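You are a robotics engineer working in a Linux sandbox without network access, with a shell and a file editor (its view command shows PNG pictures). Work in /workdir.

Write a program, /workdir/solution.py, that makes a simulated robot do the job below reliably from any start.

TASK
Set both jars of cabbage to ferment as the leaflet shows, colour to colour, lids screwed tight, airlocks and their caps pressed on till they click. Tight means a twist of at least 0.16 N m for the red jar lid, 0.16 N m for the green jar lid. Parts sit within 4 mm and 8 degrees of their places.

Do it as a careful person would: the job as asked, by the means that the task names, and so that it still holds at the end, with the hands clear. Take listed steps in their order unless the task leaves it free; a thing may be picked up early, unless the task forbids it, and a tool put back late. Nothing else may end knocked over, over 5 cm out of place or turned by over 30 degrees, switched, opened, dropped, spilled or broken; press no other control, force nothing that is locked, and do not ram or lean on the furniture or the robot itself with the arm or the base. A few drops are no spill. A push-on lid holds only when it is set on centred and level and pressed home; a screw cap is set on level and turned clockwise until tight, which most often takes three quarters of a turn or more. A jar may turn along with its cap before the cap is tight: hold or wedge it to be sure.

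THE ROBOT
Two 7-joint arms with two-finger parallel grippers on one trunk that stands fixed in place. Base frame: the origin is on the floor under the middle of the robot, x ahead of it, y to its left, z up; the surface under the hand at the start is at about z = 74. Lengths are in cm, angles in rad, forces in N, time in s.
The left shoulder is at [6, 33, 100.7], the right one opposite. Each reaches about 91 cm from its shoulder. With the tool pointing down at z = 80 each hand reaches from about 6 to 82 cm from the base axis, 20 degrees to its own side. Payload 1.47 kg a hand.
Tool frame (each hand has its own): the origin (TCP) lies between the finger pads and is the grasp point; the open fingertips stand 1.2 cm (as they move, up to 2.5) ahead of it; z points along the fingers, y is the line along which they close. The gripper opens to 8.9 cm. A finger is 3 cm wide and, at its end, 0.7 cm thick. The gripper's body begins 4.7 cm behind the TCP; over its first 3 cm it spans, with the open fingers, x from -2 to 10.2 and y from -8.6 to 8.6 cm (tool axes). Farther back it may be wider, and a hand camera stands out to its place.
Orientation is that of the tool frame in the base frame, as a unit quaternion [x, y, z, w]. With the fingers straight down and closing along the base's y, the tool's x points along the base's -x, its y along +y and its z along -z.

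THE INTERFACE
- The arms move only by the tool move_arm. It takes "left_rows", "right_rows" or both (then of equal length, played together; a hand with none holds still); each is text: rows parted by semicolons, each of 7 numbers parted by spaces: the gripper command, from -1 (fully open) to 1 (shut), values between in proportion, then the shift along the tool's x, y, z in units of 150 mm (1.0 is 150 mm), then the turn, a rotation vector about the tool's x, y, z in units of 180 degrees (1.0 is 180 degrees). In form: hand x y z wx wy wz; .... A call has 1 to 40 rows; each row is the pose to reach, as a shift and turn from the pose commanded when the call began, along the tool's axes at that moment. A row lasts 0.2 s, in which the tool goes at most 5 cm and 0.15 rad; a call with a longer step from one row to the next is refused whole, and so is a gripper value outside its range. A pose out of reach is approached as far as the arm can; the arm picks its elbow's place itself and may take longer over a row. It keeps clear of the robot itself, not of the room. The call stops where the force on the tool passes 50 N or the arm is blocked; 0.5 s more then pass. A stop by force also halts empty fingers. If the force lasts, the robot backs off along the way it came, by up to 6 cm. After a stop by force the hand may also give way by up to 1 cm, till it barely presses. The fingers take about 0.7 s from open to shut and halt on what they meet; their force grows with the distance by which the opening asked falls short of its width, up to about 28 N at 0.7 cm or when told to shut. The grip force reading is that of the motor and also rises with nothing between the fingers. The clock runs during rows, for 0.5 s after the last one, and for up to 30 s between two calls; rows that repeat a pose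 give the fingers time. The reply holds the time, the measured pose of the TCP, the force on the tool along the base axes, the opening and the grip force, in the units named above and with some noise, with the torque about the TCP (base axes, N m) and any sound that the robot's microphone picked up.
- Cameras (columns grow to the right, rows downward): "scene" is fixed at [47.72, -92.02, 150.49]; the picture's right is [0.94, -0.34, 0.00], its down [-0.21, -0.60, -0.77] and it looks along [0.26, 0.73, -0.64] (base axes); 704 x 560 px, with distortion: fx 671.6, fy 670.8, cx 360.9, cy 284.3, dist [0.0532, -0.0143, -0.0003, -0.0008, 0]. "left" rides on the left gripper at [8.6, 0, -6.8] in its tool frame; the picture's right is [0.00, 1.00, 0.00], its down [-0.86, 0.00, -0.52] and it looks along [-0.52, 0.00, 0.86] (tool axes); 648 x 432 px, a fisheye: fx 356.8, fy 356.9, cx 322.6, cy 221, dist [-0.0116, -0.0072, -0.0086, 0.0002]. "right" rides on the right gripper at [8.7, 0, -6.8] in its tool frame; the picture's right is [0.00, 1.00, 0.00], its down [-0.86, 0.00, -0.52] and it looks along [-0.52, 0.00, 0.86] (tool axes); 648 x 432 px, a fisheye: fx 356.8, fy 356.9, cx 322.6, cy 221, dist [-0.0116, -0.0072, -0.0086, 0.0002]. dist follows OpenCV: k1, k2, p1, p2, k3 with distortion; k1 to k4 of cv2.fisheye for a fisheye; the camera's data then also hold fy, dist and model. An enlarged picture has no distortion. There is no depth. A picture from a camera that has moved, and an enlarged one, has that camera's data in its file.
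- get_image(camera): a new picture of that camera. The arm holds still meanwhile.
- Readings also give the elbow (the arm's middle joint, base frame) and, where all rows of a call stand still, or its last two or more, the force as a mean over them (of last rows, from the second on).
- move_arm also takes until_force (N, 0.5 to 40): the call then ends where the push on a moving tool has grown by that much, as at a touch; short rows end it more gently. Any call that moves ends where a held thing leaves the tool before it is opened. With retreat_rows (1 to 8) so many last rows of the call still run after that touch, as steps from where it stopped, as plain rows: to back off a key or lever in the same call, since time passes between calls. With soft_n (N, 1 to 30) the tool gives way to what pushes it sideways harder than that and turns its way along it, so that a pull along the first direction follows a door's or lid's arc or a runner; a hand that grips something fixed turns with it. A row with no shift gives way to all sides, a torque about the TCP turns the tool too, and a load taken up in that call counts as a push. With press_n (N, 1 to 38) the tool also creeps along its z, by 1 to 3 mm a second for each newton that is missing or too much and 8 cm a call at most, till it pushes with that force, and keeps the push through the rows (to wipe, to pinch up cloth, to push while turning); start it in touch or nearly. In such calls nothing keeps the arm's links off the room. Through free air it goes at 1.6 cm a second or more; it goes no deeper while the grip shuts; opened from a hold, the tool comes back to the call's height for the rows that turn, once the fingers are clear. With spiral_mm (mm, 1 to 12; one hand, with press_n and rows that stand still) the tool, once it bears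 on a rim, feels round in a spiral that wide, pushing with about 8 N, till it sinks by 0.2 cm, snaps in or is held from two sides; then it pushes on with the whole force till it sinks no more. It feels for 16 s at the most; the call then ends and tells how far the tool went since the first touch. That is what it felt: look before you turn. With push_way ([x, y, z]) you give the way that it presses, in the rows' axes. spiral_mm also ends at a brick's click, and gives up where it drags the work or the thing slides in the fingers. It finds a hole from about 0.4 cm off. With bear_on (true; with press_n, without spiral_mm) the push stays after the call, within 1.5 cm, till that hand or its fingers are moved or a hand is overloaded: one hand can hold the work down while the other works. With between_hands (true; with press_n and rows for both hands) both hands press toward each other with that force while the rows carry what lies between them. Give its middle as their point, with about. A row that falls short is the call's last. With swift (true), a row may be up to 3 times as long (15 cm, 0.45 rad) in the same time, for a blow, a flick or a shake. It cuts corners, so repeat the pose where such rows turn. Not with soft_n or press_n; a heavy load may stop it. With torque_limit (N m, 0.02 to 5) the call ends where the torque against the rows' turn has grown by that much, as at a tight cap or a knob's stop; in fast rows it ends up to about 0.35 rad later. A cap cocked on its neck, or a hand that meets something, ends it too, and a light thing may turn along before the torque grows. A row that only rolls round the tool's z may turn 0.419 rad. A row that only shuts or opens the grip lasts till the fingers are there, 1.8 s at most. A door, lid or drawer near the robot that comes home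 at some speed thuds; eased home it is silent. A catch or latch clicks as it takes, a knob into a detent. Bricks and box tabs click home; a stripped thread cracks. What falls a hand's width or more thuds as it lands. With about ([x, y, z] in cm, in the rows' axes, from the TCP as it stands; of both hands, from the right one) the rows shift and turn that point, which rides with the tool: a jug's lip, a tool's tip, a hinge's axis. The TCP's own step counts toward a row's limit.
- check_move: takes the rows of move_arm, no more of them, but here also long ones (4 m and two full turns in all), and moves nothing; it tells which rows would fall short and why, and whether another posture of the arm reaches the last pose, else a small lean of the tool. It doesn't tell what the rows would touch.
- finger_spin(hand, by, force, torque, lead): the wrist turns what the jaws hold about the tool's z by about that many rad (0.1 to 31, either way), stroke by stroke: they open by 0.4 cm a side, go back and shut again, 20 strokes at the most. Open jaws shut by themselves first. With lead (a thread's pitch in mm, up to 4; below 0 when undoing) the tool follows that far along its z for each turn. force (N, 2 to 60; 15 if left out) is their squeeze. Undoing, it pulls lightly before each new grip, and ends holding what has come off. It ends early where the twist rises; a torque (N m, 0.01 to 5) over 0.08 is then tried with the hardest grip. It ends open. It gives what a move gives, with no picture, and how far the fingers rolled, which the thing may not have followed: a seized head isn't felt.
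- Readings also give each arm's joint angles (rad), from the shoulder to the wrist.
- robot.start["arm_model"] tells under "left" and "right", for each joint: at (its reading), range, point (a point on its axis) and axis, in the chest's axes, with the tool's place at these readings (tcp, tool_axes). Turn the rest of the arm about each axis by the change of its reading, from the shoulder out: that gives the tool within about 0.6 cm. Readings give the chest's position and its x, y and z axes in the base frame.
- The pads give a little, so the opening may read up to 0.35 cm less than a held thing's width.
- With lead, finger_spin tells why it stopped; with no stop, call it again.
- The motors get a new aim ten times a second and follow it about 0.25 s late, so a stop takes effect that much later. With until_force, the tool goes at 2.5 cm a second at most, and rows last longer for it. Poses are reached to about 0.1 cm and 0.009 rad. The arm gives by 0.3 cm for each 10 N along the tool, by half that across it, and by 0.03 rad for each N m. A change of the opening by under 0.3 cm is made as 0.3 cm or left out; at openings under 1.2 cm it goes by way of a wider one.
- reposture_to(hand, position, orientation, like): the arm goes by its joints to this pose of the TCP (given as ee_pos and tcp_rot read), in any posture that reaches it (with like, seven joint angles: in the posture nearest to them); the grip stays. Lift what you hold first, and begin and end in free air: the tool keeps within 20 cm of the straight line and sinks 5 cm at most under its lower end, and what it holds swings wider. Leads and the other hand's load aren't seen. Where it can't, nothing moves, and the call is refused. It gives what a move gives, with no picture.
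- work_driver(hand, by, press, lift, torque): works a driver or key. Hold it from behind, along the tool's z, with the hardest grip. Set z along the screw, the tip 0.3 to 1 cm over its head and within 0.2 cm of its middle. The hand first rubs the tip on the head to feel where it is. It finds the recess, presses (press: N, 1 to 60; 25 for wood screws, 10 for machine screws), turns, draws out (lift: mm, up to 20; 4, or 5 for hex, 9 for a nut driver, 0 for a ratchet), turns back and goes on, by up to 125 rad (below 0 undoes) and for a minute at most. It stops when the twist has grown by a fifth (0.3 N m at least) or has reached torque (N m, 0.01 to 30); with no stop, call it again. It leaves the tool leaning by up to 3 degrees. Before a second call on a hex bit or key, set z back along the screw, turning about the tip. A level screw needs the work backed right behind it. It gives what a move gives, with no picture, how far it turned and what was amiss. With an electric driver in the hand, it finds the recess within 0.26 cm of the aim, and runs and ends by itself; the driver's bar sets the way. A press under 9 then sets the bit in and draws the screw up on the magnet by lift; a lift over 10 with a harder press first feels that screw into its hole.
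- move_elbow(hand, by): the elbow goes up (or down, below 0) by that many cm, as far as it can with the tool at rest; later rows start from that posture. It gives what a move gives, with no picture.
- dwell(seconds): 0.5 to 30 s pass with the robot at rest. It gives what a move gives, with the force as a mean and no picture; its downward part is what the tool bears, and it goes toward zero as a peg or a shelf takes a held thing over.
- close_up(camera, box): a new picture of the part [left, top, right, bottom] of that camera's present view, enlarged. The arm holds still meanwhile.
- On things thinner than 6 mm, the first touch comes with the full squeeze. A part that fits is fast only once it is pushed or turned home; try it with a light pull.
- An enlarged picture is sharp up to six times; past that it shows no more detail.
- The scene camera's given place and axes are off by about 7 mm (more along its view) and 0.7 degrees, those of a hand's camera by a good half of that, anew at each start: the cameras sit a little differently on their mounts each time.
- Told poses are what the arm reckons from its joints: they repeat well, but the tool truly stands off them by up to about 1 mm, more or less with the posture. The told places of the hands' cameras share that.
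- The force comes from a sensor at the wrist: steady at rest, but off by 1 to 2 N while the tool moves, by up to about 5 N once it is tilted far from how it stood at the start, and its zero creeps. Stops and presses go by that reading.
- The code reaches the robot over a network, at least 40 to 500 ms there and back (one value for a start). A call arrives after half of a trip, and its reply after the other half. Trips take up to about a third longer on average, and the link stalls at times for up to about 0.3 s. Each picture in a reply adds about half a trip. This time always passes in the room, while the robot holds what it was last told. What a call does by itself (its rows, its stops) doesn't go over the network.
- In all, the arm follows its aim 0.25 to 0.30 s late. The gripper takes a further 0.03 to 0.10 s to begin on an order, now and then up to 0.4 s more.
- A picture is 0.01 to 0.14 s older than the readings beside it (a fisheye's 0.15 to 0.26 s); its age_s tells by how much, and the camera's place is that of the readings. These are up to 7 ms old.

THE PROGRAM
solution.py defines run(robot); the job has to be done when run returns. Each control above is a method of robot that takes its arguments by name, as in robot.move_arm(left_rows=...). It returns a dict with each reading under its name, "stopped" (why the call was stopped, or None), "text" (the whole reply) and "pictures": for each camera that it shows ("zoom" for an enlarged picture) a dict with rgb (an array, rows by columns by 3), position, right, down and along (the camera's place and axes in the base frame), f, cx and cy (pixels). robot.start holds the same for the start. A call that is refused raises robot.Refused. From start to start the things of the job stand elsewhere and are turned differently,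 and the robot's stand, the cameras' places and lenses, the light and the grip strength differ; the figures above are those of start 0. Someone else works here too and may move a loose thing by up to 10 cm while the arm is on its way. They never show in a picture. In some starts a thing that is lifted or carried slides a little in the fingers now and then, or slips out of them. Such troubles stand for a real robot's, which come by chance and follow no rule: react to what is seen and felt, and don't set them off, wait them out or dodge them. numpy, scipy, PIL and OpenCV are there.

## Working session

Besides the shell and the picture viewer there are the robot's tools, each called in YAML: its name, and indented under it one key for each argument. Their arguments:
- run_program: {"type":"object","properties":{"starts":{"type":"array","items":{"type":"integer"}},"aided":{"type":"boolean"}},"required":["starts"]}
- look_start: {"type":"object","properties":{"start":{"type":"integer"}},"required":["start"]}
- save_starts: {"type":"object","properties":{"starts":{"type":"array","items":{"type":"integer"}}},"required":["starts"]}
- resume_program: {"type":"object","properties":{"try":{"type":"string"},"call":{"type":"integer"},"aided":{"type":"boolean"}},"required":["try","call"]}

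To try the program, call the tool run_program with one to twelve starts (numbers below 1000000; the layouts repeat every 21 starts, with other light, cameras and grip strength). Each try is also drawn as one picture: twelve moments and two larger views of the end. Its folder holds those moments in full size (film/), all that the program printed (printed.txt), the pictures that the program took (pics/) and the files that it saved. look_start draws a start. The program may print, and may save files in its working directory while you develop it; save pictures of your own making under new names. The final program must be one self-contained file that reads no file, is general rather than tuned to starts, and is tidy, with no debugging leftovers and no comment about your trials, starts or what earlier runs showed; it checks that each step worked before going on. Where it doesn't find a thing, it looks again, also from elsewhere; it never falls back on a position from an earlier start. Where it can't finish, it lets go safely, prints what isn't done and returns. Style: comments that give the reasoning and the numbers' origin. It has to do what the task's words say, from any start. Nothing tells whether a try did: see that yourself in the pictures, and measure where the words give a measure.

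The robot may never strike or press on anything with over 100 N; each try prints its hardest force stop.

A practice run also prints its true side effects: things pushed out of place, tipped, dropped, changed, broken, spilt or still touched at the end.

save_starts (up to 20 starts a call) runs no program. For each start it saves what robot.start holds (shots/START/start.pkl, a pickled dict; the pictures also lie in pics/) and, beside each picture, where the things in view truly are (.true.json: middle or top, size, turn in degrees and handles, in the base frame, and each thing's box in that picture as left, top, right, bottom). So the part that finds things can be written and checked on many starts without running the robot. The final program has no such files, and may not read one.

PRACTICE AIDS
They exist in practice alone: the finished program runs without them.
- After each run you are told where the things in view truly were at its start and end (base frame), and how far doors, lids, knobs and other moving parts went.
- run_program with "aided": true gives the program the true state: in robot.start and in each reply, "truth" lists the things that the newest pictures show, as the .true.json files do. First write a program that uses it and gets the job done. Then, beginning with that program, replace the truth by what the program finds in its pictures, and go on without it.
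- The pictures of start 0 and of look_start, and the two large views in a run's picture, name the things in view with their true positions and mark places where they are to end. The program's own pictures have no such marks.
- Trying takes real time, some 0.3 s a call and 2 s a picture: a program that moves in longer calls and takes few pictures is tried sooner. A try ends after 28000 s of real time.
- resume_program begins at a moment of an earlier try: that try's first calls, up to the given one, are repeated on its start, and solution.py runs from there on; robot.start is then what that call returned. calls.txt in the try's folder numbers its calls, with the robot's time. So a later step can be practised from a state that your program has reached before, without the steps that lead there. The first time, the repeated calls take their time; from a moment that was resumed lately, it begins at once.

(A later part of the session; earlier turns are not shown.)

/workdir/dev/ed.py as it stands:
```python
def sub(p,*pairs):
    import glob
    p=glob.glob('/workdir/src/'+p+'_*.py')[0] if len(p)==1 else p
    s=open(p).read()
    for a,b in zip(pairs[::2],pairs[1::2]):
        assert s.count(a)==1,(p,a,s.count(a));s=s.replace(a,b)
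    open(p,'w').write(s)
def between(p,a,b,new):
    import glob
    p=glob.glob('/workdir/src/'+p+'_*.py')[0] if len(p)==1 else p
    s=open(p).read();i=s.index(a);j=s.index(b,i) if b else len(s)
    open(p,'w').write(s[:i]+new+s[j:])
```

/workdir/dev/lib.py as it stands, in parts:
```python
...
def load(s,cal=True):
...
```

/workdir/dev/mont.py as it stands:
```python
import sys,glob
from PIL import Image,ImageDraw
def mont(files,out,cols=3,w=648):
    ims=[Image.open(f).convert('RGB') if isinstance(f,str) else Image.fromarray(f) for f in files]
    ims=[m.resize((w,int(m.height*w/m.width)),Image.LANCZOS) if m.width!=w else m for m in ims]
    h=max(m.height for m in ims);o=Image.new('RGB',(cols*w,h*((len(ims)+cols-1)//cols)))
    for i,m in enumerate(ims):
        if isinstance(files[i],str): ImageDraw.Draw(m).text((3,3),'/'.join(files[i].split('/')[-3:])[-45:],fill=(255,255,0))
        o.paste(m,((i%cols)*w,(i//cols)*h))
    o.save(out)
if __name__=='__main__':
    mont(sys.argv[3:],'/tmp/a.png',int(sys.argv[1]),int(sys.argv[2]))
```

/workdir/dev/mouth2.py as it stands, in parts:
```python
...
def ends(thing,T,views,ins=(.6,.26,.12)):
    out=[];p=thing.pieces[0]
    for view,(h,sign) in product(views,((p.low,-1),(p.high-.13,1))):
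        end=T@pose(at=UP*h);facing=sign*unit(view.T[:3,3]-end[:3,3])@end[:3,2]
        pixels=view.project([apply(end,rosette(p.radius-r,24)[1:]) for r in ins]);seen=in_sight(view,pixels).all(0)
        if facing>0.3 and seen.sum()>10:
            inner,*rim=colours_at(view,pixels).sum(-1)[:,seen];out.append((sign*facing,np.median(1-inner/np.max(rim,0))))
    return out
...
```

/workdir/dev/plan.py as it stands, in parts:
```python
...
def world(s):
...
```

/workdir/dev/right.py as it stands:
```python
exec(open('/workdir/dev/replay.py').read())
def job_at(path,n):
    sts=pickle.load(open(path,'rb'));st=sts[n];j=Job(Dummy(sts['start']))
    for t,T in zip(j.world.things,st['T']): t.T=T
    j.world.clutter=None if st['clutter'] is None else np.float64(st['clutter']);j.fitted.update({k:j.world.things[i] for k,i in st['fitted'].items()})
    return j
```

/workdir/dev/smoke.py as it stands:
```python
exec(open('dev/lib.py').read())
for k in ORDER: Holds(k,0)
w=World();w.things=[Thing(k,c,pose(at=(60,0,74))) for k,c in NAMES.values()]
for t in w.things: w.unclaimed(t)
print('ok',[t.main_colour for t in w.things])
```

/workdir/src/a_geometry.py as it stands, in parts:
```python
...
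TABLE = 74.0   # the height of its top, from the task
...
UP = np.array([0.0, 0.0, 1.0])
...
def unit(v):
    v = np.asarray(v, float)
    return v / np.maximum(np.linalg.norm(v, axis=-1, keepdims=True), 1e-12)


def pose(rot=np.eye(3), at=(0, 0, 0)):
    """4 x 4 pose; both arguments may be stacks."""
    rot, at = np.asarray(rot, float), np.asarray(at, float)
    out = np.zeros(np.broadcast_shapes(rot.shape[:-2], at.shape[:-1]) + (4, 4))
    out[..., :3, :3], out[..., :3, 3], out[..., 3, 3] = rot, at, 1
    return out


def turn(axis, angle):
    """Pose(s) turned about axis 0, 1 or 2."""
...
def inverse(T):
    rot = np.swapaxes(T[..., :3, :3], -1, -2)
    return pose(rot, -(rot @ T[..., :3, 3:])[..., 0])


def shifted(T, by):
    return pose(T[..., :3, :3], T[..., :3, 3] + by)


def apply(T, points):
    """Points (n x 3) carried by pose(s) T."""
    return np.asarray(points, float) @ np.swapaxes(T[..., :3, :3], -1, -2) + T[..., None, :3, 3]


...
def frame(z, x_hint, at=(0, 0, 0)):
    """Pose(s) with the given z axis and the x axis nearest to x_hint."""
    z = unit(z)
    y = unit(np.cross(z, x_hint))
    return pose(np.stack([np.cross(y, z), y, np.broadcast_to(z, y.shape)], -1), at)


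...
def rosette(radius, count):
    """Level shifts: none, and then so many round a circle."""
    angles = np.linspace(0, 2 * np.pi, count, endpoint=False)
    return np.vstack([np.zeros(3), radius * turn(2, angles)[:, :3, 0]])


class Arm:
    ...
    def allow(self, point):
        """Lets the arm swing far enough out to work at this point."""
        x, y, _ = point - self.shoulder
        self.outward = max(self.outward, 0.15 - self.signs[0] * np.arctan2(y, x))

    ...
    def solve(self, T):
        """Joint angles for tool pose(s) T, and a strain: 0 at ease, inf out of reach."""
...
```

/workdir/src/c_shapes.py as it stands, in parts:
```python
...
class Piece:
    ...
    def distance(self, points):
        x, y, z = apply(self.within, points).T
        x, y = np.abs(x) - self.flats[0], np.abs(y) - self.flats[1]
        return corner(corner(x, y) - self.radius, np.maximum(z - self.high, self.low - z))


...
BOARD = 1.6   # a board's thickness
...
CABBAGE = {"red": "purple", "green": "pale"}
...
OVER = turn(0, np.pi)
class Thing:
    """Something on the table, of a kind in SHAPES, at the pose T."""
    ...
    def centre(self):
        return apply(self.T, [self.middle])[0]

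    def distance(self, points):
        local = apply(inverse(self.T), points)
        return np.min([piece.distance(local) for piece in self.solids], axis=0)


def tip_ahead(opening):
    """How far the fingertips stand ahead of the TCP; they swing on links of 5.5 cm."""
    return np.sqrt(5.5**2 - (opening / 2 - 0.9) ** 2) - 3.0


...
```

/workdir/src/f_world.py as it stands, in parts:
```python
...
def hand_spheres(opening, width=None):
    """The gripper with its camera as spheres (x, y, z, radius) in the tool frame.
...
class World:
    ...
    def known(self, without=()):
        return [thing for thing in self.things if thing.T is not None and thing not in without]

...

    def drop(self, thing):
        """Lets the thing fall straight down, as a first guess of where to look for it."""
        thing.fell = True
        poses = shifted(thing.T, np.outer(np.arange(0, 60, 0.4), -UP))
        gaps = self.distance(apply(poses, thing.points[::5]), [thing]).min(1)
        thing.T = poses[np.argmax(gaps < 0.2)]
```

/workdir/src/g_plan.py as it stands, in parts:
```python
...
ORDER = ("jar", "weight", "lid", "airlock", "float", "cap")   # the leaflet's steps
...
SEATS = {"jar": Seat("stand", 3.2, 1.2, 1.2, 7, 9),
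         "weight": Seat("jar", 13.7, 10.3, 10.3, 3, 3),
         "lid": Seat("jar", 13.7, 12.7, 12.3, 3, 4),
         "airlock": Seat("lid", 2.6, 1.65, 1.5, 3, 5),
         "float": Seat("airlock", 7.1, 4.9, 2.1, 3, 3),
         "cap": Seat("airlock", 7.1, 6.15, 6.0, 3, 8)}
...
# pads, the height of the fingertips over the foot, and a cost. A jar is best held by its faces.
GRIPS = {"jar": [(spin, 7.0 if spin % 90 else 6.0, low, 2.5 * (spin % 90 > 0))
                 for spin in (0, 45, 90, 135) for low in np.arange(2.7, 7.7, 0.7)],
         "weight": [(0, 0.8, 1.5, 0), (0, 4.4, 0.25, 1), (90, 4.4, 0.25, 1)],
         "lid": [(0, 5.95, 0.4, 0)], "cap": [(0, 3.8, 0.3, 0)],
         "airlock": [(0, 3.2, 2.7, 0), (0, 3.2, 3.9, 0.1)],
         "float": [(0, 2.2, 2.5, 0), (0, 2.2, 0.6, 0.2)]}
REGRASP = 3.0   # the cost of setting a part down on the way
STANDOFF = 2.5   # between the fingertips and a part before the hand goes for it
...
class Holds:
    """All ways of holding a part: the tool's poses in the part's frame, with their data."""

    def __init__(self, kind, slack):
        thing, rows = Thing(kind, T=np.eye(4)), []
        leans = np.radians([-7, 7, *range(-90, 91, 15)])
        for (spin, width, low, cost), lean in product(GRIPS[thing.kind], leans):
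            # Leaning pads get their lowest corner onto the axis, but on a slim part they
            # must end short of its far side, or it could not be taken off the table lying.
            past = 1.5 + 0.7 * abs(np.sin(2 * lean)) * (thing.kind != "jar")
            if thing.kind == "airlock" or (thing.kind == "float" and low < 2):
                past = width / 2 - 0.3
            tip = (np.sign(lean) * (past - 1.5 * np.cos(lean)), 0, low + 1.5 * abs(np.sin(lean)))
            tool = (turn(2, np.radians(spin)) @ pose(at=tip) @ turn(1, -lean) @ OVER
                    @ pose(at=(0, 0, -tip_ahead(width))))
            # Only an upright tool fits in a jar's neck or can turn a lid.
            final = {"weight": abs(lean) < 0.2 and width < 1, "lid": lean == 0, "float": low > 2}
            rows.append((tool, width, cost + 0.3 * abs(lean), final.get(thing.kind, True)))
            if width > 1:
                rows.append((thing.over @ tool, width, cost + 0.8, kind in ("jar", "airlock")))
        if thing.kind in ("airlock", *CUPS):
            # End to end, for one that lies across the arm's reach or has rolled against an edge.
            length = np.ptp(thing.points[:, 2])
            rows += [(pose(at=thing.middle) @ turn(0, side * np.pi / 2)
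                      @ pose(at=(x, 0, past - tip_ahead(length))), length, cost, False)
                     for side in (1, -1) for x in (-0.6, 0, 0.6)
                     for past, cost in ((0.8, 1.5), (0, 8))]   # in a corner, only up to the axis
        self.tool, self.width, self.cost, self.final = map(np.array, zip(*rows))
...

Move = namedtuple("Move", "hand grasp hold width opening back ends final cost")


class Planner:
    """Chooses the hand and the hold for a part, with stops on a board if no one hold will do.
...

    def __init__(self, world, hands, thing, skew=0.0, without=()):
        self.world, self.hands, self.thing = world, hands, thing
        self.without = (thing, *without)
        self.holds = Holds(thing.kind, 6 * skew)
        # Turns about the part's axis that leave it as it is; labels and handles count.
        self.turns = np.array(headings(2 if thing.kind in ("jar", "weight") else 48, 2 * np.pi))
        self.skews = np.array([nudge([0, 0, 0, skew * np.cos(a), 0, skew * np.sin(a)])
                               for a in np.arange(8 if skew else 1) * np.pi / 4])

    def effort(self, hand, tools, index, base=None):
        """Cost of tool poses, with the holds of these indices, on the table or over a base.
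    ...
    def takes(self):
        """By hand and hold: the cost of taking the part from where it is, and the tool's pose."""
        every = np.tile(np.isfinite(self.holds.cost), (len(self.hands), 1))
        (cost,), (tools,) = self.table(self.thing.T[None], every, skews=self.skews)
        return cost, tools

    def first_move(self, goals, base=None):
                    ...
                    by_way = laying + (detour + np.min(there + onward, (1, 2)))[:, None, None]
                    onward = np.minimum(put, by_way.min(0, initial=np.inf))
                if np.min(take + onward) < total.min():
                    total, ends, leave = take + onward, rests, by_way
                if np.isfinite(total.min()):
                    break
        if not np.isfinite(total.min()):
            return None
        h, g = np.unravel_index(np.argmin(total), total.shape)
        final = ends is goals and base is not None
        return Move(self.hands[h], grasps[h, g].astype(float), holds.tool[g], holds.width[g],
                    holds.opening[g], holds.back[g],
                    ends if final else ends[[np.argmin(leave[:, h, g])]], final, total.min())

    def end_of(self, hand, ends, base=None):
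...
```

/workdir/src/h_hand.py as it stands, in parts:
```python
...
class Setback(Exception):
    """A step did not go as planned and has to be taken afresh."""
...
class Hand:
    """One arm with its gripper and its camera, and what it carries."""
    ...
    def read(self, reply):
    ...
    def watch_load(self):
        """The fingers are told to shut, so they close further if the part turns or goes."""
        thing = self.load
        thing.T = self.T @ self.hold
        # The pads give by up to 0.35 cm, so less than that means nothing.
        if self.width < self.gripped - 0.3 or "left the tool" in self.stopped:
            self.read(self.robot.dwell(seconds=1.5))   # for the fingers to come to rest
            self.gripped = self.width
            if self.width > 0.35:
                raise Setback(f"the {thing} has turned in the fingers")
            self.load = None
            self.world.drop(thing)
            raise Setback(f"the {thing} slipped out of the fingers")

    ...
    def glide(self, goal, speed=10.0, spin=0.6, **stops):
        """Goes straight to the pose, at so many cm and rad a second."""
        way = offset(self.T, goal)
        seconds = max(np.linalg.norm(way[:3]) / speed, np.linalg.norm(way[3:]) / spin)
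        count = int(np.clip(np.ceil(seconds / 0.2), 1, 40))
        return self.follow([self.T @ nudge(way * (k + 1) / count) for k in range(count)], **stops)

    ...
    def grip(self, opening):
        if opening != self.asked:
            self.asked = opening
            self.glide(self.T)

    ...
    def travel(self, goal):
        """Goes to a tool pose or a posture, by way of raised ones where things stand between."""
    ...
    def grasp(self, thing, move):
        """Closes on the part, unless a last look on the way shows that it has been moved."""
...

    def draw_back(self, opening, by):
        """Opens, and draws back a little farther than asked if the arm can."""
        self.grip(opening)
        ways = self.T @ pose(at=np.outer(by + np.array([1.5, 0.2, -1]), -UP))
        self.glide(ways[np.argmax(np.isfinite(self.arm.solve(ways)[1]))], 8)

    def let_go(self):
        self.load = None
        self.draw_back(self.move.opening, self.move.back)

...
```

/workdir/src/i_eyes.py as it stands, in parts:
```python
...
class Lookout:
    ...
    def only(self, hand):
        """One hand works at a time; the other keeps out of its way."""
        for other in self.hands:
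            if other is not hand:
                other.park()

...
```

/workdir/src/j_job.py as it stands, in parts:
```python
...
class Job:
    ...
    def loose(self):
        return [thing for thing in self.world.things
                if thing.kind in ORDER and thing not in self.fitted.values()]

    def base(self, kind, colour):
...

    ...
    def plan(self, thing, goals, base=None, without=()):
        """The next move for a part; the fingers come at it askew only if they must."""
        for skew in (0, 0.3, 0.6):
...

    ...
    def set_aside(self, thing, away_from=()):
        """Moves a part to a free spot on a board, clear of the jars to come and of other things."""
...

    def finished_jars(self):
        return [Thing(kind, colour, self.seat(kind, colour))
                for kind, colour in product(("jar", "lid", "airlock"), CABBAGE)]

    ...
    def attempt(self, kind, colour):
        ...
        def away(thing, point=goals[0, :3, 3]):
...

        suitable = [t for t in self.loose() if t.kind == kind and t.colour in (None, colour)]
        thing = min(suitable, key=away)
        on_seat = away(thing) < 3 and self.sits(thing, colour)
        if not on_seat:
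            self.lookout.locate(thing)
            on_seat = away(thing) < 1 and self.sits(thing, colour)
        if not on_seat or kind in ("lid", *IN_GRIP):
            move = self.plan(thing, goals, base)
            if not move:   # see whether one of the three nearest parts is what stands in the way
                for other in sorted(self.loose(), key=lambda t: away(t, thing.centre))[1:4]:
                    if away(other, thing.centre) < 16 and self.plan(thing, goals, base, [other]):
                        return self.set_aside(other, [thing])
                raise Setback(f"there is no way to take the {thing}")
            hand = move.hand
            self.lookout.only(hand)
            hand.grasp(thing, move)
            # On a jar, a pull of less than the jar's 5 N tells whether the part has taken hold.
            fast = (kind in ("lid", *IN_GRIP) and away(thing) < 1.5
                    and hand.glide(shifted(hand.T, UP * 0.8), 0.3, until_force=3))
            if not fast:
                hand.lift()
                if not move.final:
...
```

```bash
cd /workdir && cat > dev/drops.py <<'E'
"""usage: drops.py make KIND... | drops.py test KIND... [bad] : planner completeness on parts settled by a crude statics model."""
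exec(open('/workdir/dev/right.py').read())
import re
from scipy.optimize import minimize
def skin(th):
    P=[]
    for p in th.solids:
        zs=np.unique(p.points[:,2].round(3));R=[p.points[np.abs(p.points[:,2]-z)<2e-3] for z in zs];R=[r[np.argsort(np.arctan2(r[:,1],r[:,0]))][::2] for r in R]
        for a,b in zip(R,R[1:]):
            if len(a)==len(b): P+=list(np.linspace(a,b,2+int(np.abs(a-b).max()/.5)))
        for r in(R[0],R[-1]): P+=[r*(k,k,1) for k in(.35,.7)]
    return np.vstack(P)
def rest(j,th,p,rng,sticky):
    P=skin(th);com=th.pivot[:3,3]+(0,0,.6*(th.kind=='jar'));P=P-com
    R=Rotation.random(random_state=rng).as_matrix()
    if th.kind in('jar','airlock','float'): R=(turn(2,rng.uniform(0,7))@turn(0,np.pi/2+rng.normal(0,.2))@turn(2,rng.uniform(0,7)))[:3,:3]
    T=pose(R,[*p[:2],86]);near=[t for t in j.world.known([th]) if t.distance([[*p[:2],76]])[0]<th.radius+3]
    def d(T):
        Q=apply(T,P);return np.min([Q[:,2]-TABLE]+[t.distance(Q) for t in near],0)
    if d(T).min()<0: return None
    for _ in range(30): T[2,3]-=d(T).min()
    for _ in range(6):
        def at(x): return pose(Rotation.from_rotvec(x[3:]/th.radius).as_matrix()@T[:3,:3],T[:3,3]+x[:3])
        x=minimize(lambda x:x[2]+4*np.sum(np.minimum(d(at(x)),0)**2)+(2 if sticky else .03)*(x[0]**2+x[1]**2+x[5]**2)+.05*(x[3]**2+x[4]**2),np.zeros(6),method='L-BFGS-B',bounds=[(-1,1)]*6,options=dict(maxiter=25,eps=1e-4)).x;T=at(x)
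    T=T@pose(at=-com)
    if th.kind not in('jar','weight') and abs(T[2,2])<.9999: T=frame(T[:3,2],np.cross(UP,T[:3,2]),T[:3,3])
    return T
def setup(run,kind,colour):
    n=int(re.findall(rf'c(\d+) ==== STEP {kind} {colour}',open(run+'/log.txt').read())[0]);j=job_at(run+'/states.pkl',n);goals=j.goals(kind,colour)
    return j,min([t for t in j.loose() if t.kind==kind and t.colour in(None,colour)],key=lambda t:np.linalg.norm(t.centre-goals[0,:3,3])),goals
if __name__=='__main__' and len(sys.argv)>2:
  for kind in [k for k in sys.argv[2:] if k in ORDER]:
    t0=time.time()
    if sys.argv[1]=='make':
        rng=np.random.default_rng(1);cases=[]
        for run,colour in product(sorted(glob.glob('runs/041_*')),CABBAGE):
            j,th,goals=setup(run,kind,colour);c0=th.centre;k=0
            while k<3:
                p=c0+(goals[0,:3,3]-c0)*rng.uniform(0,1)+rng.normal(0,5,3);T=rest(j,th,p,rng,k<2) if p[0]>44 else None
                if T is not None: cases.append((run,colour,T));k+=1
        pickle.dump(cases,open(f'data/drops_{kind}.pkl','wb'));print(kind,len(cases),f'{time.time()-t0:.0f}s',flush=True);continue
    cases=pickle.load(open(f'data/drops_{kind}.pkl','rb'));costs=[];old=pickle.load(open(f'data/drops_{kind}.old','rb')) if 'bad' in sys.argv else None
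    for i,(run,colour,T) in enumerate(cases):
        if old and old[i]<18: continue
        j,th,goals=setup(run,kind,colour);th.T=T
        for h in j.hands: h.arm.allow(th.centre)
        m=j.plan(th,goals,j.base(kind,colour));costs.append(m.cost if m else np.inf)
        if old or costs[-1]>=18: print(' ',i,run[-3:],colour,th.centre.round(1),'by stand',apply(inverse(j.stand.T),[th.centre])[0,:2].round(0),'tilt',np.degrees(np.arccos(T[2,2]*.99999)).round(0),'cost',round(costs[-1],1),m and m.width,flush=True)
    if not old and not os.path.exists(f'data/drops_{kind}.old'): pickle.dump(costs,open(f'data/drops_{kind}.old','wb'))
    print(kind,'ok',np.isfinite(costs).sum(),'of',len(costs),'median',np.median(costs).round(1),f'{time.time()-t0:.0f}s',flush=True)
E
export OMP_NUM_THREADS=1 OPENBLAS_NUM_THREADS=1
(python3 dev/drops.py make jar weight lid && python3 dev/drops.py test jar weight lid) > /tmp/d1.txt 2>&1 &
(python3 dev/drops.py make airlock float cap && python3 dev/drops.py test airlock cap float) > /tmp/d2.txt 2>&1 &
wait; cat /tmp/d1.txt /tmp/d2.txt
```

```text
jar 72 31s
weight 72 14s
lid 72 14s
  28 124 green [62.5 -9.7 77.7] by stand [14. -2.] tilt 88.0 cost 42.6 6.0
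jar ok 72 of 72 median 1.6 35s
  0 120 red [57.  -1.4 76.2] by stand [-9. -8.] tilt 90.0 cost inf None
  1 120 red [57.1 -1.7 76.2] by stand [-9. -8.] tilt 90.0 cost inf None
  6 121 red [72.4 -7.2 75.9] by stand [6. 7.] tilt 156.0 cost inf None
  9 121 green [72.6  2.1 76.2] by stand [-3.  7.] tilt 90.0 cost inf None
  13 122 red [67.6 11.5 76.4] by stand [-15.   2.] tilt 31.0 cost inf None
  14 122 red [58.2  9.4 76.2] by stand [-12.  -7.] tilt 90.0 cost inf None
  16 122 green [ 64.3 -17.4  76.2] by stand [14.  0.] tilt 89.0 cost inf None
  21 123 green [ 55.5 -20.6  76.2] by stand [19. -4.] tilt 90.0 cost inf None
  29 124 green [ 56.9 -10.7  76.2] by stand [15. -7.] tilt 90.0 cost inf None
  32 125 red [68.8 14.2 75.6] by stand [-18.   7.] tilt 122.0 cost inf None
  40 126 green [ 59.3 -23.1  76.2] by stand [14. -4.] tilt 90.0 cost inf None
  44 127 red [67.3 -4.  78.7] by stand [1. 3.] tilt 0.0 cost inf None
  45 127 green [84.4 26.3 76.2] by stand [-29.  21.] tilt 90.0 cost inf None
  48 128 red [61.2 -3.6 78.4] by stand [-0. -1.] tilt 133.0 cost inf None
  50 128 red [63.5 -3.4 79. ] by stand [-1.  1.] tilt 8.0 cost inf None
  53 128 green [ 77.9 -16.6  76.2] by stand [12. 16.] tilt 90.0 cost inf None
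  59 129 green [ 57.8 -12.9  76.2] by stand [ 14. -11.] tilt 90.0 cost inf None
  60 130 red [63.  -0.1 75.2] by stand [-14.  -2.] tilt 133.0 cost inf None
  62 130 red [57.8 -8.4 75.2] by stand [-6. -7.] tilt 133.0 cost 26.5 4.4
  65 130 green [ 69.5 -29.1  75.9] by stand [15.  4.] tilt 106.0 cost inf None
  68 131 red [50.1  3.9 76.2] by stand [-15. -16.] tilt 90.0 cost inf None
weight ok 52 of 72 median 14.6 131s
  37 126 red [72.  -4.1 77. ] by stand [-5.  8.] tilt 90.0 cost inf None
  48 128 red [69.9 -5.2 76.9] by stand [1. 8.] tilt 110.0 cost inf None
  53 128 green [65.3 -3.5 80.1] by stand [-1.  3.] tilt 90.0 cost inf None
  54 129 red [ 69.3 -13.   77.1] by stand [14.  1.] tilt 55.0 cost inf None
  56 129 red [59.8 -6.8 76.5] by stand [ 8. -9.] tilt 139.0 cost inf None
  58 129 green [77.4  6.2 75.3] by stand [-5.  9.] tilt 180.0 cost inf None
lid ok 66 of 72 median 8.7 66s
airlock 72 13s
float 72 10s
cap 72 10s
  11 121 green [ 72.5 -12.5  75.6] by stand [12.  7.] tilt 90.0 cost inf None
airlock ok 71 of 72 median 1.2 23s
  2 120 red [71.8 -8.7 74.7] by stand [-6.  8.] tilt 180.0 cost inf None
  3 120 green [ 54.5 -17.   75.9] by stand [ 6. -7.] tilt 89.0 cost inf None
  12 122 red [58.9  2.  75.9] by stand [-5. -6.] tilt 89.0 cost inf None
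  15 122 green [57.8  2.3 74.7] by stand [-5. -7.] tilt 0.0 cost inf None
  27 124 green [83.1  8.1 74.7] by stand [-2. 20.] tilt 0.0 cost inf None
  28 124 green [63.4  3.8 77.9] by stand [ 1. -0.] tilt 179.0 cost inf None
  38 126 red [ 71.1 -12.7  74.7] by stand [4. 7.] tilt 179.0 cost inf None
  56 129 red [71.9  0.3 79.1] by stand [1. 3.] tilt 89.0 cost inf None
  61 130 red [ 70.2 -20.5  77.9] by stand [7. 5.] tilt 1.0 cost inf None
cap ok 63 of 72 median 9.5 125s
  14 122 red [69.5 11.1 75.1] by stand [-15.   4.] tilt 90.0 cost 19.2 3.87
  16 122 green [ 64.9 -17.9  75.1] by stand [15.  1.] tilt 90.0 cost 19.3 3.87
  28 124 green [58.5 -9.1 75.1] by stand [14. -6.] tilt 90.0 cost 19.9 3.87
  31 125 red [68.6  4.3 75.1] by stand [-8.  7.] tilt 90.0 cost 19.5 3.87
  33 125 green [52.  -9.5 75.1] by stand [ 7. -8.] tilt 90.0 cost 19.5 3.87
  35 125 green [ 59.  -17.9  75.1] by stand [15. -1.] tilt 90.0 cost 19.6 3.87
  39 126 green [63.7 -8.  78.3] by stand [-1.  0.] tilt 90.0 cost inf None
  41 126 green [ 64.6 -23.7  75.1] by stand [15.  1.] tilt 90.0 cost inf None
  45 127 green [ 70.9 -10.9  75.9] by stand [8. 7.] tilt 173.0 cost inf None
  47 127 green [ 60.6 -16.4  75.1] by stand [14. -4.] tilt 90.0 cost 19.3 3.87
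  53 128 green [ 59.  -18.7  75.1] by stand [15. -2.] tilt 90.0 cost 18.9 3.87
  54 129 red [64.5 14.7 75.1] by stand [-14.  -4.] tilt 90.0 cost 18.9 3.87
  59 129 green [61.9 -0.3 75.1] by stand [ 1. -7.] tilt 90.0 cost 19.7 3.87
  60 130 red [72.7  0.8 75.1] by stand [-15.   8.] tilt 90.0 cost 19.0 3.87
  63 130 green [ 65.9 -28.8  75.1] by stand [15.  1.] tilt 90.0 cost inf None
  69 131 green [ 70.1 -19.7  75.9] by stand [6. 7.] tilt 173.0 cost 19.4 2.2
float ok 68 of 72 median 5.8 202s
```

```bash
cd /workdir && sed -n 31,175p runs/042_start1022/calls.txt | awk '{printf "%s ", ($4=="move_arm"?"m":$4=="reposture_to"?"r":$1":"int($2)substr($4,1,1))}'; echo; ls runs/042_start1022/pics | grep png | sort -n | sed -n 16,60p | tr '\n' ' '; echo; for r in 023 025 028 030 033 034 041 042; do cat runs/${r}_*/printed.txt; done | grep -i setback | sed -E 's/red |green |left |right arm//' | sort | uniq -c | sort -rn
```

```text
r r 33:106g r 35:110g m r 38:114g m m m r r 44:125g m 46:132g 47:133c 48:134c m 50:141g m m 53:154g 54:155c 55:156c m m m m m m m m 64:181g m m 67:194g 68:195c 69:195c m m m m m m m m m m m m m m m m m m m m m m m m m m m m m m m m m 103:274g m 105:280g 106:281c 107:281c m m m m m m m m m m m m m m m m m m m m m m m m m m m m m m m m m m m m m m m m m m m m m m m m m r r 159:383c 160:384c m m m m r 166:393g r 168:396g r 170:398g r 172:401g r 174:404g m 
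039_right.png 043_left.png 045_left.png 049_left.png 056_left.png 059_left.png 060_zoom.png 061_zoom.png 064_left.png 068_left.png 069_zoom.png 070_zoom.png 081_left.png 085_left.png 086_zoom.png 087_zoom.png 127_left.png 129_left.png 130_zoom.png 131_zoom.png 189_zoom.png 190_zoom.png 196_left.png 198_left.png 200_left.png 202_left.png 205_left.png 211_left.png 214_left.png 215_zoom.png 216_zoom.png 223_zoom.png 227_right.png 229_right.png 232_right.png 239_zoom.png 240_zoom.png 246_right.png 248_right.png 251_right.png 258_right.png 260_right.png 261_zoom.png 262_zoom.png 269_zoom.png 
     13 Setback: there is no way to take the jar.
     10 Setback: the weight has moved.
      7 Setback: the lid has moved.
      7 Setback: the float has moved.
      6 Setback: the airlock has moved.
      5 Setback: the weight slipped out of the fingers.
      5 Setback: the fingers did not get hold of the weight.
      5 Setback: the airlock slipped out of the fingers.
      4 Setback: there is no way to take the airlock.
      4 Setback: the jar slipped out of the fingers.
      3 Setback: the jar has turned in the fingers.
      3 Setback: the fingers did not get hold of the jar.
      3 Setback: the airlock did not click.
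      2 Setback: the jar has moved.
      2 Setback: the cap has moved.
      1 Setback: the lid does not go onto its seat.
      1 Setback: the jar does not go onto its seat.
      1 Setback: the float slipped out of the fingers.
      1 Setback: the fingers did not get hold of the cap.
      1 Setback: the fingers did not get hold of the airlock.
      1 Setback: the cap does not go onto its seat.
      1 Setback: the cap did not click.
      1 Setback: the airlock is nowhere to be seen.
      1 Setback: the airlock has slid too far in the fingers.
      1 Setback: out of reach.
```

View /workdir/runs/042_start1022/film.png

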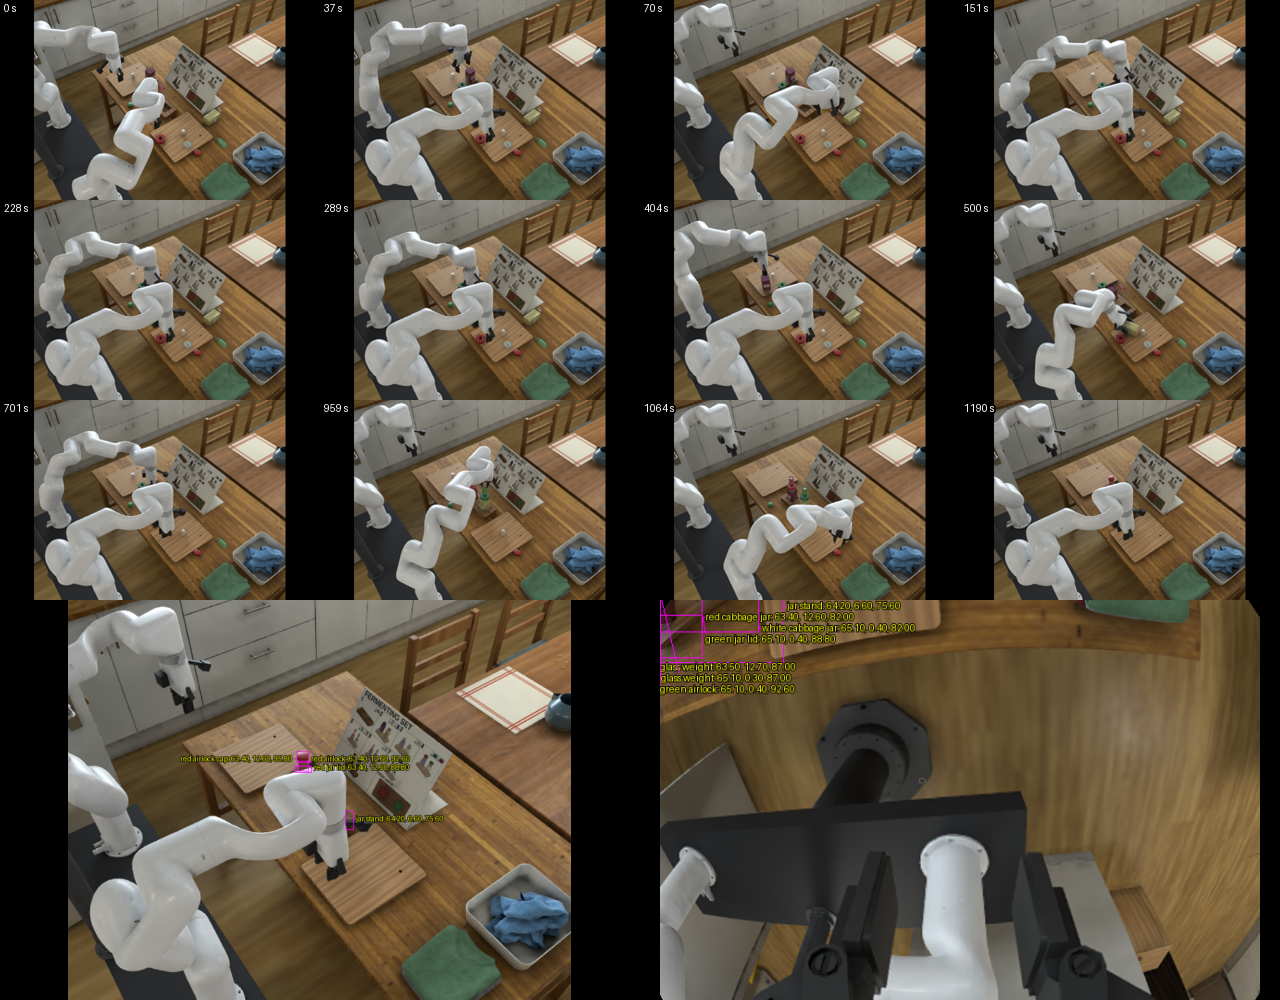

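```bash
cd /workdir && python3 dev/mont.py 4 320 runs/042_start1022/pics/{049_left,056_left,060_zoom,061_zoom,068_left,069_zoom,129_left,190_zoom,205_left,214_left,215_zoom,216_zoom}.png && python3 -c "
from PIL import Image
m=Image.open('/tmp/a.png');print(m.size)"
```

```text
(1280, 960)
```

View /tmp/a.png

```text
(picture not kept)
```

```bash
cd /workdir && cat > /tmp/e.py <<'E'
exec(open('/workdir/dev/ed.py').read())
sub('f','''    def drop(self, thing):
        """Lets the thing fall straight down, as a first guess of where to look for it."""
        thing.fell = True
        poses = shifted(thing.T, np.outer(np.arange(0, 60, 0.4), -UP))
        gaps = self.distance(apply(poses, thing.points[::5]), [thing]).min(1)
        thing.T = poses[np.argmax(gaps < 0.2)]
''','''    def landing(self, thing, T):
        """Where the thing would meet something if it fell straight down from the pose T."""
        poses = shifted(T, np.outer(np.arange(0, 60, 0.2), -UP))
        gaps = self.distance(apply(poses, thing.points[::5]), [thing]).min(1)
        return poses[np.argmax(gaps[1:] < min(gaps[0], 0) - 0.1)]
''')
sub('h','''            self.load = None
            self.world.drop(thing)
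''','''            self.load = None
            thing.T, thing.fell = self.world.landing(thing, thing.T), True   # look there first
''','''    def draw_back(self''','''    def drag(self, thing, move, shift):
        """Takes a part by one end and draws it along, raised enough to get onto a board."""
        touch = SEATS[thing.kind].touch
        self.grasp(thing, move)
        self.glide(shifted(self.T, UP * DRAG_HEIGHT), 3)
        self.glide(shifted(self.T, shift), until_force=touch)
        self.glide(shifted(self.T, -UP * (DRAG_HEIGHT + 2 * BOARD)), 1.0, until_force=3)
        self.let_go()

    def shove(self, thing, tool, stroke):
        """Sets the fingertips down beside a part and pushes it along, no harder than a touch."""
        back = thing.radius + STANDOFF
        self.grip(SHUT)
        self.travel(tool @ pose(at=(0, 0, -back)))
        if not self.glide(tool, until_force=3):
            self.glide(shifted(tool, stroke), until_force=SEATS[thing.kind].touch)
            self.glide(tool)
        self.glide(tool @ pose(at=(0, 0, -back)))

    def draw_back(self''')
sub('g','''         "weight": [(0, 0.8, 1.5, 0), (0, 4.4, 0.25, 1), (90, 4.4, 0.25, 1)],
''','''         "weight": [(0, 0.8, 1.5, 0)] + [(spin, 4.4, 0.25, 1 + (spin % 90 > 0)) for spin in SPINS],
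''','''GRIPS = {"jar"''','''SPINS = (0, 45, 90, 135)
GRIPS = {"jar"''','for spin in (0, 45, 90, 135) for low','for spin in SPINS for low',
'''REGRASP = 3.0 ''','''# Grips on a jar's very end or on its neck, which serve to drag it but not to carry it.
END_GRIPS = {"jar": [(spin, 5.3 if low > 11 else 7.0 if spin % 90 else 6.0, low, 0)
                     for spin in SPINS for low in (8.3, 9.0, 9.6, 11.4, 12.4)]}
DRAG_HEIGHT = BOARD + 0.3
SHUT = 0.4   # the opening for pushing with the fingertips
REGRASP = 3.0 ''','def __init__(self, kind, slack):','def __init__(self, kind, slack, grips):','product(GRIPS[thing.kind], leans)','product(grips, leans)',
'''            if width > 1:
''','''            if low < thing.pieces[0].high:   # the body can be held from either end
''','''skew=0.0, without=()):
        self.world''','''skew=0.0, without=(), more_grips=()):
        self.world''','Holds(thing.kind, 6 * skew)','Holds(thing.kind, 6 * skew, [*GRIPS[thing.kind], *more_grips])',
'''        h, g = np.unravel_index(np.argmin(total), total.shape)
        final = ends is goals and base is not None
        return Move(self.hands[h], grasps[h, g].astype(float), holds.tool[g], holds.width[g],
                    holds.opening[g], holds.back[g],
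                    ends if final else ends[[np.argmin(leave[:, h, g])]], final, total.min())
''','''        h, g = np.unravel_index(np.argmin(total), total.shape)
        final = ends is goals and base is not None
        return Move(self.hands[h], grasps[h, g].astype(float), *holds.data(g),
                    ends if final else ends[[np.argmin(leave[:, h, g])]], final, total.min())
''','''

Move = namedtuple''','''
    def data(self, index):
        return self.tool[index], self.width[index], self.opening[index], self.back[index]


Move = namedtuple''')
open('/workdir/src/g_plan.py','a').write('''@@class Slider(Planner):
    """Finds a way to slide a part that cannot be taken to a spot where it can."""

    def __init__(self, world, hands, thing):
        super().__init__(world, hands, thing, more_grips=END_GRIPS.get(thing.kind, ()))

    def passes(self, shift, height):
        """Whether the part, so far raised, gets there. It may rub along what it touches now."""
        way = shifted(self.thing.T, np.linspace(0, shift, 16) + UP * height)
        gaps = self.world.distance(apply(way, self.thing.points), self.without).min(1)
        return gaps.min() > min(gaps[0], 0) - 0.15

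    def shifts(self, axes):
        """Level shifts, also along the given axes, that leave the part free; the best first."""
        thing, ranked = self.thing, []
        for shift in np.vstack([rosette(far, 12)[1:] for far in (3, 6, 10, 14)]) @ axes.T:
            if self.passes(shift, DRAG_HEIGHT):
                T = self.world.landing(thing, shifted(thing.T, shift + UP * DRAG_HEIGHT))
                there = Planner(self.world, self.hands, Thing(thing.kind, T=T), without=[thing])
                # Several holds must suit, since a part never slides quite as planned.
                cost = np.sort(there.takes()[0], None)[:3].mean()
                ranked.append((cost + 0.2 * np.linalg.norm(shift), *shift))
        return [np.array(shift) for cost, *shift in sorted(ranked) if np.isfinite(cost)]

    def pinch(self, shift):
        """The move by which the part is taken to be dragged that far, or None."""
        cost, tools = self.takes()
        for h, hand in enumerate(self.hands):
            index = np.flatnonzero(np.isfinite(cost[h]))
            for part in (0.5, 1):
                moved = shifted(tools[h, index], shift * part + UP * DRAG_HEIGHT)
                cost[h, index] += self.effort(hand, moved, index)
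        if not np.isfinite(cost.min()):
            return None
        h, g = np.unravel_index(np.argmin(cost), cost.shape)
        return Move(self.hands[h], tools[h, g].astype(float), *self.holds.data(g),
                    None, False, cost.min())

    def push(self, shift):
        """The hand, its pose behind the part and the stroke that push it that far, or None."""
        thing, way, spheres = self.thing, unit(shift), hand_spheres(SHUT)
        behind = frame(UP, way, (thing.T @ thing.pivot)[:3, 3])
        x, _, z = apply(inverse(behind) @ thing.T, thing.points).T
        aside, lean, roll, height = np.array(list(product(
            np.arange(-4, 5) * 0.3, np.arange(-4, 2) * 0.3, np.arange(4) * np.pi / 2,
            np.linspace(z.min() + 0.4, 0.4, 3)))).T
        # The corner of a fingertip is 1.7 cm from the tool's axis.
        tools = (behind @ pose(at=np.outer(height, UP) + (x.min() - 2, 0, 0)) @ turn(0, aside)
                 @ turn(1, lean) @ turn(2, roll) @ OVER @ pose(at=(0, 0, -tip_ahead(SHUT))))
        drawn_back = tools @ pose(at=(0, 0, -thing.radius - STANDOFF))
        path = [(drawn_back, []), (tools, [])] + [
            (shifted(tools, step), [thing]) for step in np.linspace(way, shift + way, 5)]
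        cost = np.tile(np.abs(aside) + np.abs(lean) + np.abs(np.cos(roll)), (len(self.hands), 1))
        for (h, hand), (poses, without) in product(enumerate(self.hands), path):
            q, strain = hand.arm.solve(poses)
            room = self.world.gaps(hand.arm, q, spheres, without).min(1)
            cost[h] += np.where(room > 0.2, 0.2 * strain + np.maximum(0.6 - room, 0), np.inf)
        if not np.isfinite(cost.min()) or not self.passes(shift, 0.3):
            return None
        h, k = np.unravel_index(np.argmin(cost), cost.shape)
        return self.hands[h], tools[k], shift + way


''')
s=open('/workdir/src/g_plan.py').read();i=s.index('@@');s=s[:i].rstrip('\n')+'\n\n\n'+s[i+2:]
print(repr(open('/workdir/backup/src_041/g_plan.py').read()[-10:]),repr(open('/workdir/src/h_hand.py').read()[:10]))
open('/workdir/src/g_plan.py','w').write(s.rstrip('\n')+open('/workdir/backup/src_041/g_plan.py').read().split('None')[-1])
sub('j','''            if not move:   # see whether one of the three nearest parts is what stands in the way
                for other in sorted(self.loose(), key=lambda t: away(t, thing.centre))[1:4]:
                    if away(other, thing.centre) < 16 and self.plan(thing, goals, base, [other]):
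                        return self.set_aside(other, [thing])
                raise Setback(f"there is no way to take the {thing}")
''','''            if not move:   # see whether one of the three nearest parts is what stands in the way
                for other in sorted(self.loose(), key=lambda t: away(t, thing.centre))[1:4]:
                    if away(other, thing.centre) < 16 and self.plan(thing, goals, base, [other]):
                        return self.set_aside(other, [thing])
                return self.slide_free(thing)
''','''    def finished_jars(self):''','''    def slide_free(self, thing):
        """Drags or pushes a part out of a corner, or in from the end of the arm's reach."""
        slider = Slider(self.world, self.hands, thing)
        for shift in slider.shifts(self.stand.T[:3, :3]):
            if move := slider.pinch(shift):
                self.lookout.only(move.hand)
                return move.hand.drag(thing, move, shift)
            if push := slider.push(shift):
                hand, tool, stroke = push
                self.lookout.only(hand)
                return hand.shove(thing, tool, stroke)
        raise Setback(f"there is no way to take the {thing}")

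    def finished_jars(self):''')
sub('/workdir/dev/smoke.py','Holds(k,0)','Holds(k,0,GRIPS[k])')
E
python3 /tmp/e.py && python3 --version && python3 dev/smoke.py && cat > dev/slides.py <<'E'
"""usage: slides.py KIND... : the untakeable drop cases, with ideal slides."""
import sys;A=sys.argv[1:];sys.argv=sys.argv[:1];exec(open('/workdir/dev/drops.py').read())
def after(th,j,shift): th.T=j.world.landing(th,shifted(th.T,shift+UP*DRAG_HEIGHT))
def trial(j,th,colour,name):
    kind=th.kind;goals=j.goals(kind,colour);log=[];t0=time.time();c=apply(inverse(j.stand.T),[th.centre])[0].round(0)
    j.lookout.only=lambda h:0
    Hand.drag=lambda h,th,m,s:(log.append(f'drag {h.name} w{m.width} {s[:2].round(0)} tilt{np.degrees(np.arccos(-m.grasp[2,2]*.9999)):.0f}'),after(th,j,s))
    Hand.shove=lambda h,th,t,s:(log.append(f'shove {h.name} {s[:2].round(0)} tilt{np.degrees(np.arccos(-t[2,2]*.9999)):.0f}'),after(th,j,s-unit(s)))
    for h in j.hands: h.arm.allow(th.centre)
    for k in range(3):
        m=j.plan(th,goals,j.base(kind,colour))
        if m or k==2: break
        try: j.slide_free(th)
        except Setback: log.append('STUCK');break
    print(name,c,*log,'->',m and round(m.cost,1),f'{time.time()-t0:.0f}s',flush=True)
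for kind in A:
    if kind=='real':
        for r in('1011','1019'):
            j=job_at(f'data/042_start{r}.pkl',0);trial(j,j.world.things[4],'red',r)
        continue
    cases=pickle.load(open(f'data/drops_{kind}.pkl','rb'));old=pickle.load(open(f'data/drops_{kind}.old','rb'))
    for i,(run,colour,T) in enumerate(cases):
        if np.isfinite(old[i]): continue
        j,th,goals=setup(run,kind,colour);th.T=T;trial(j,th,colour,f'{kind} {i}')
E
export OMP_NUM_THREADS=1 OPENBLAS_NUM_THREADS=1
python3 dev/slides.py real weight > /tmp/d1.txt 2>&1 &
python3 dev/slides.py lid airlock cap float > /tmp/d2.txt 2>&1 &
wait; cat /tmp/d1.txt /tmp/d2.txt
```

```text
'else None\n' '\n\n# ------'
Python 3.13.15
ok ['red', 'purple', 'pale', 'grey', 'grey', 'red', 'green', 'red', 'green', 'red', 'green', 'board', 'board', 'paper']
1011 [-29.  32.   3.] drag left w6.0 [-9.  5.] tilt45 -> 5.8 10s
1019 [-16.   4.   4.] shove right [11. -1.] tilt17 -> 10.6 12s
weight 0 [-9. -8.  2.] STUCK -> None 2s
weight 1 [-9. -8.  2.] STUCK -> None 3s
weight 6 [6. 7. 2.] -> 20.6 13s
weight 9 [-3.  7.  2.] STUCK -> None 2s
weight 13 [-15.   2.   2.] -> 6.4 6s
weight 14 [-12.  -7.   2.] shove right [-4. -6.] tilt17 -> 16.8 15s
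weight 16 [14.  0.  2.] STUCK -> None 2s
weight 21 [19. -4.  2.] STUCK -> None 3s
weight 29 [15. -7.  2.] STUCK -> None 2s
weight 32 [-18.   7.   2.] -> 19.4 12s
weight 40 [14. -4.  2.] -> 17.4 9s
weight 44 [1. 3. 5.] STUCK -> None 4s
weight 45 [-29.  21.   2.] STUCK -> None 2s
weight 48 [-0. -1.  4.] STUCK -> None 3s
weight 50 [-1.  1.  5.] STUCK -> None 4s
weight 53 [12. 16.  2.] -> 17.4 13s
weight 59 [ 14. -11.   2.] shove right [0. 4.] tilt1 -> 9.5 8s
weight 60 [-14.  -2.   1.] STUCK -> None 4s
weight 65 [15.  4.  2.] STUCK -> None 2s
weight 68 [-15. -16.   2.] shove right [-4.  1.] tilt1 -> 6.4 9s
lid 37 [-5.  8.  3.] STUCK -> None 5s
lid 48 [1. 8. 3.] STUCK -> None 5s
lid 53 [-1.  3.  6.] STUCK -> None 4s
lid 54 [14.  1.  3.] drag right w5.95 [ 1. -3.] tilt25 drag right w5.95 [ 1. -3.] tilt25 -> None 17s
lid 56 [ 8. -9.  2.] drag left w5.95 [-3.  0.] tilt21 drag left w5.95 [-3.  0.] tilt4 -> None 21s
lid 58 [-5.  9.  1.] STUCK -> None 4s
airlock 11 [12.  7.  2.] STUCK -> None 8s
cap 2 [-6.  8.  1.] STUCK -> None 7s
cap 3 [ 6. -7.  2.] shove left [2. 7.] tilt34 -> 1.2 4s
cap 12 [-5. -6.  2.] STUCK -> None 10s
cap 15 [-5. -7.  1.] shove right [0. 7.] tilt17 -> 0.4 7s
cap 27 [-2. 20.  1.] STUCK -> None 4s
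cap 28 [ 1. -0.  4.] STUCK -> None 6s
cap 38 [4. 7. 1.] STUCK -> None 10s
cap 56 [1. 3. 5.] STUCK -> None 4s
cap 61 [7. 5. 4.] STUCK -> None 6s
float 39 [-1.  0.  4.] STUCK -> None 7s
float 41 [15.  1.  1.] shove right [15.  0.] tilt17 -> 12.6 15s
float 45 [8. 7. 2.] STUCK -> None 17s
float 63 [15.  1.  1.] shove right [-15.  -0.] tilt17 -> 13.6 15s
```

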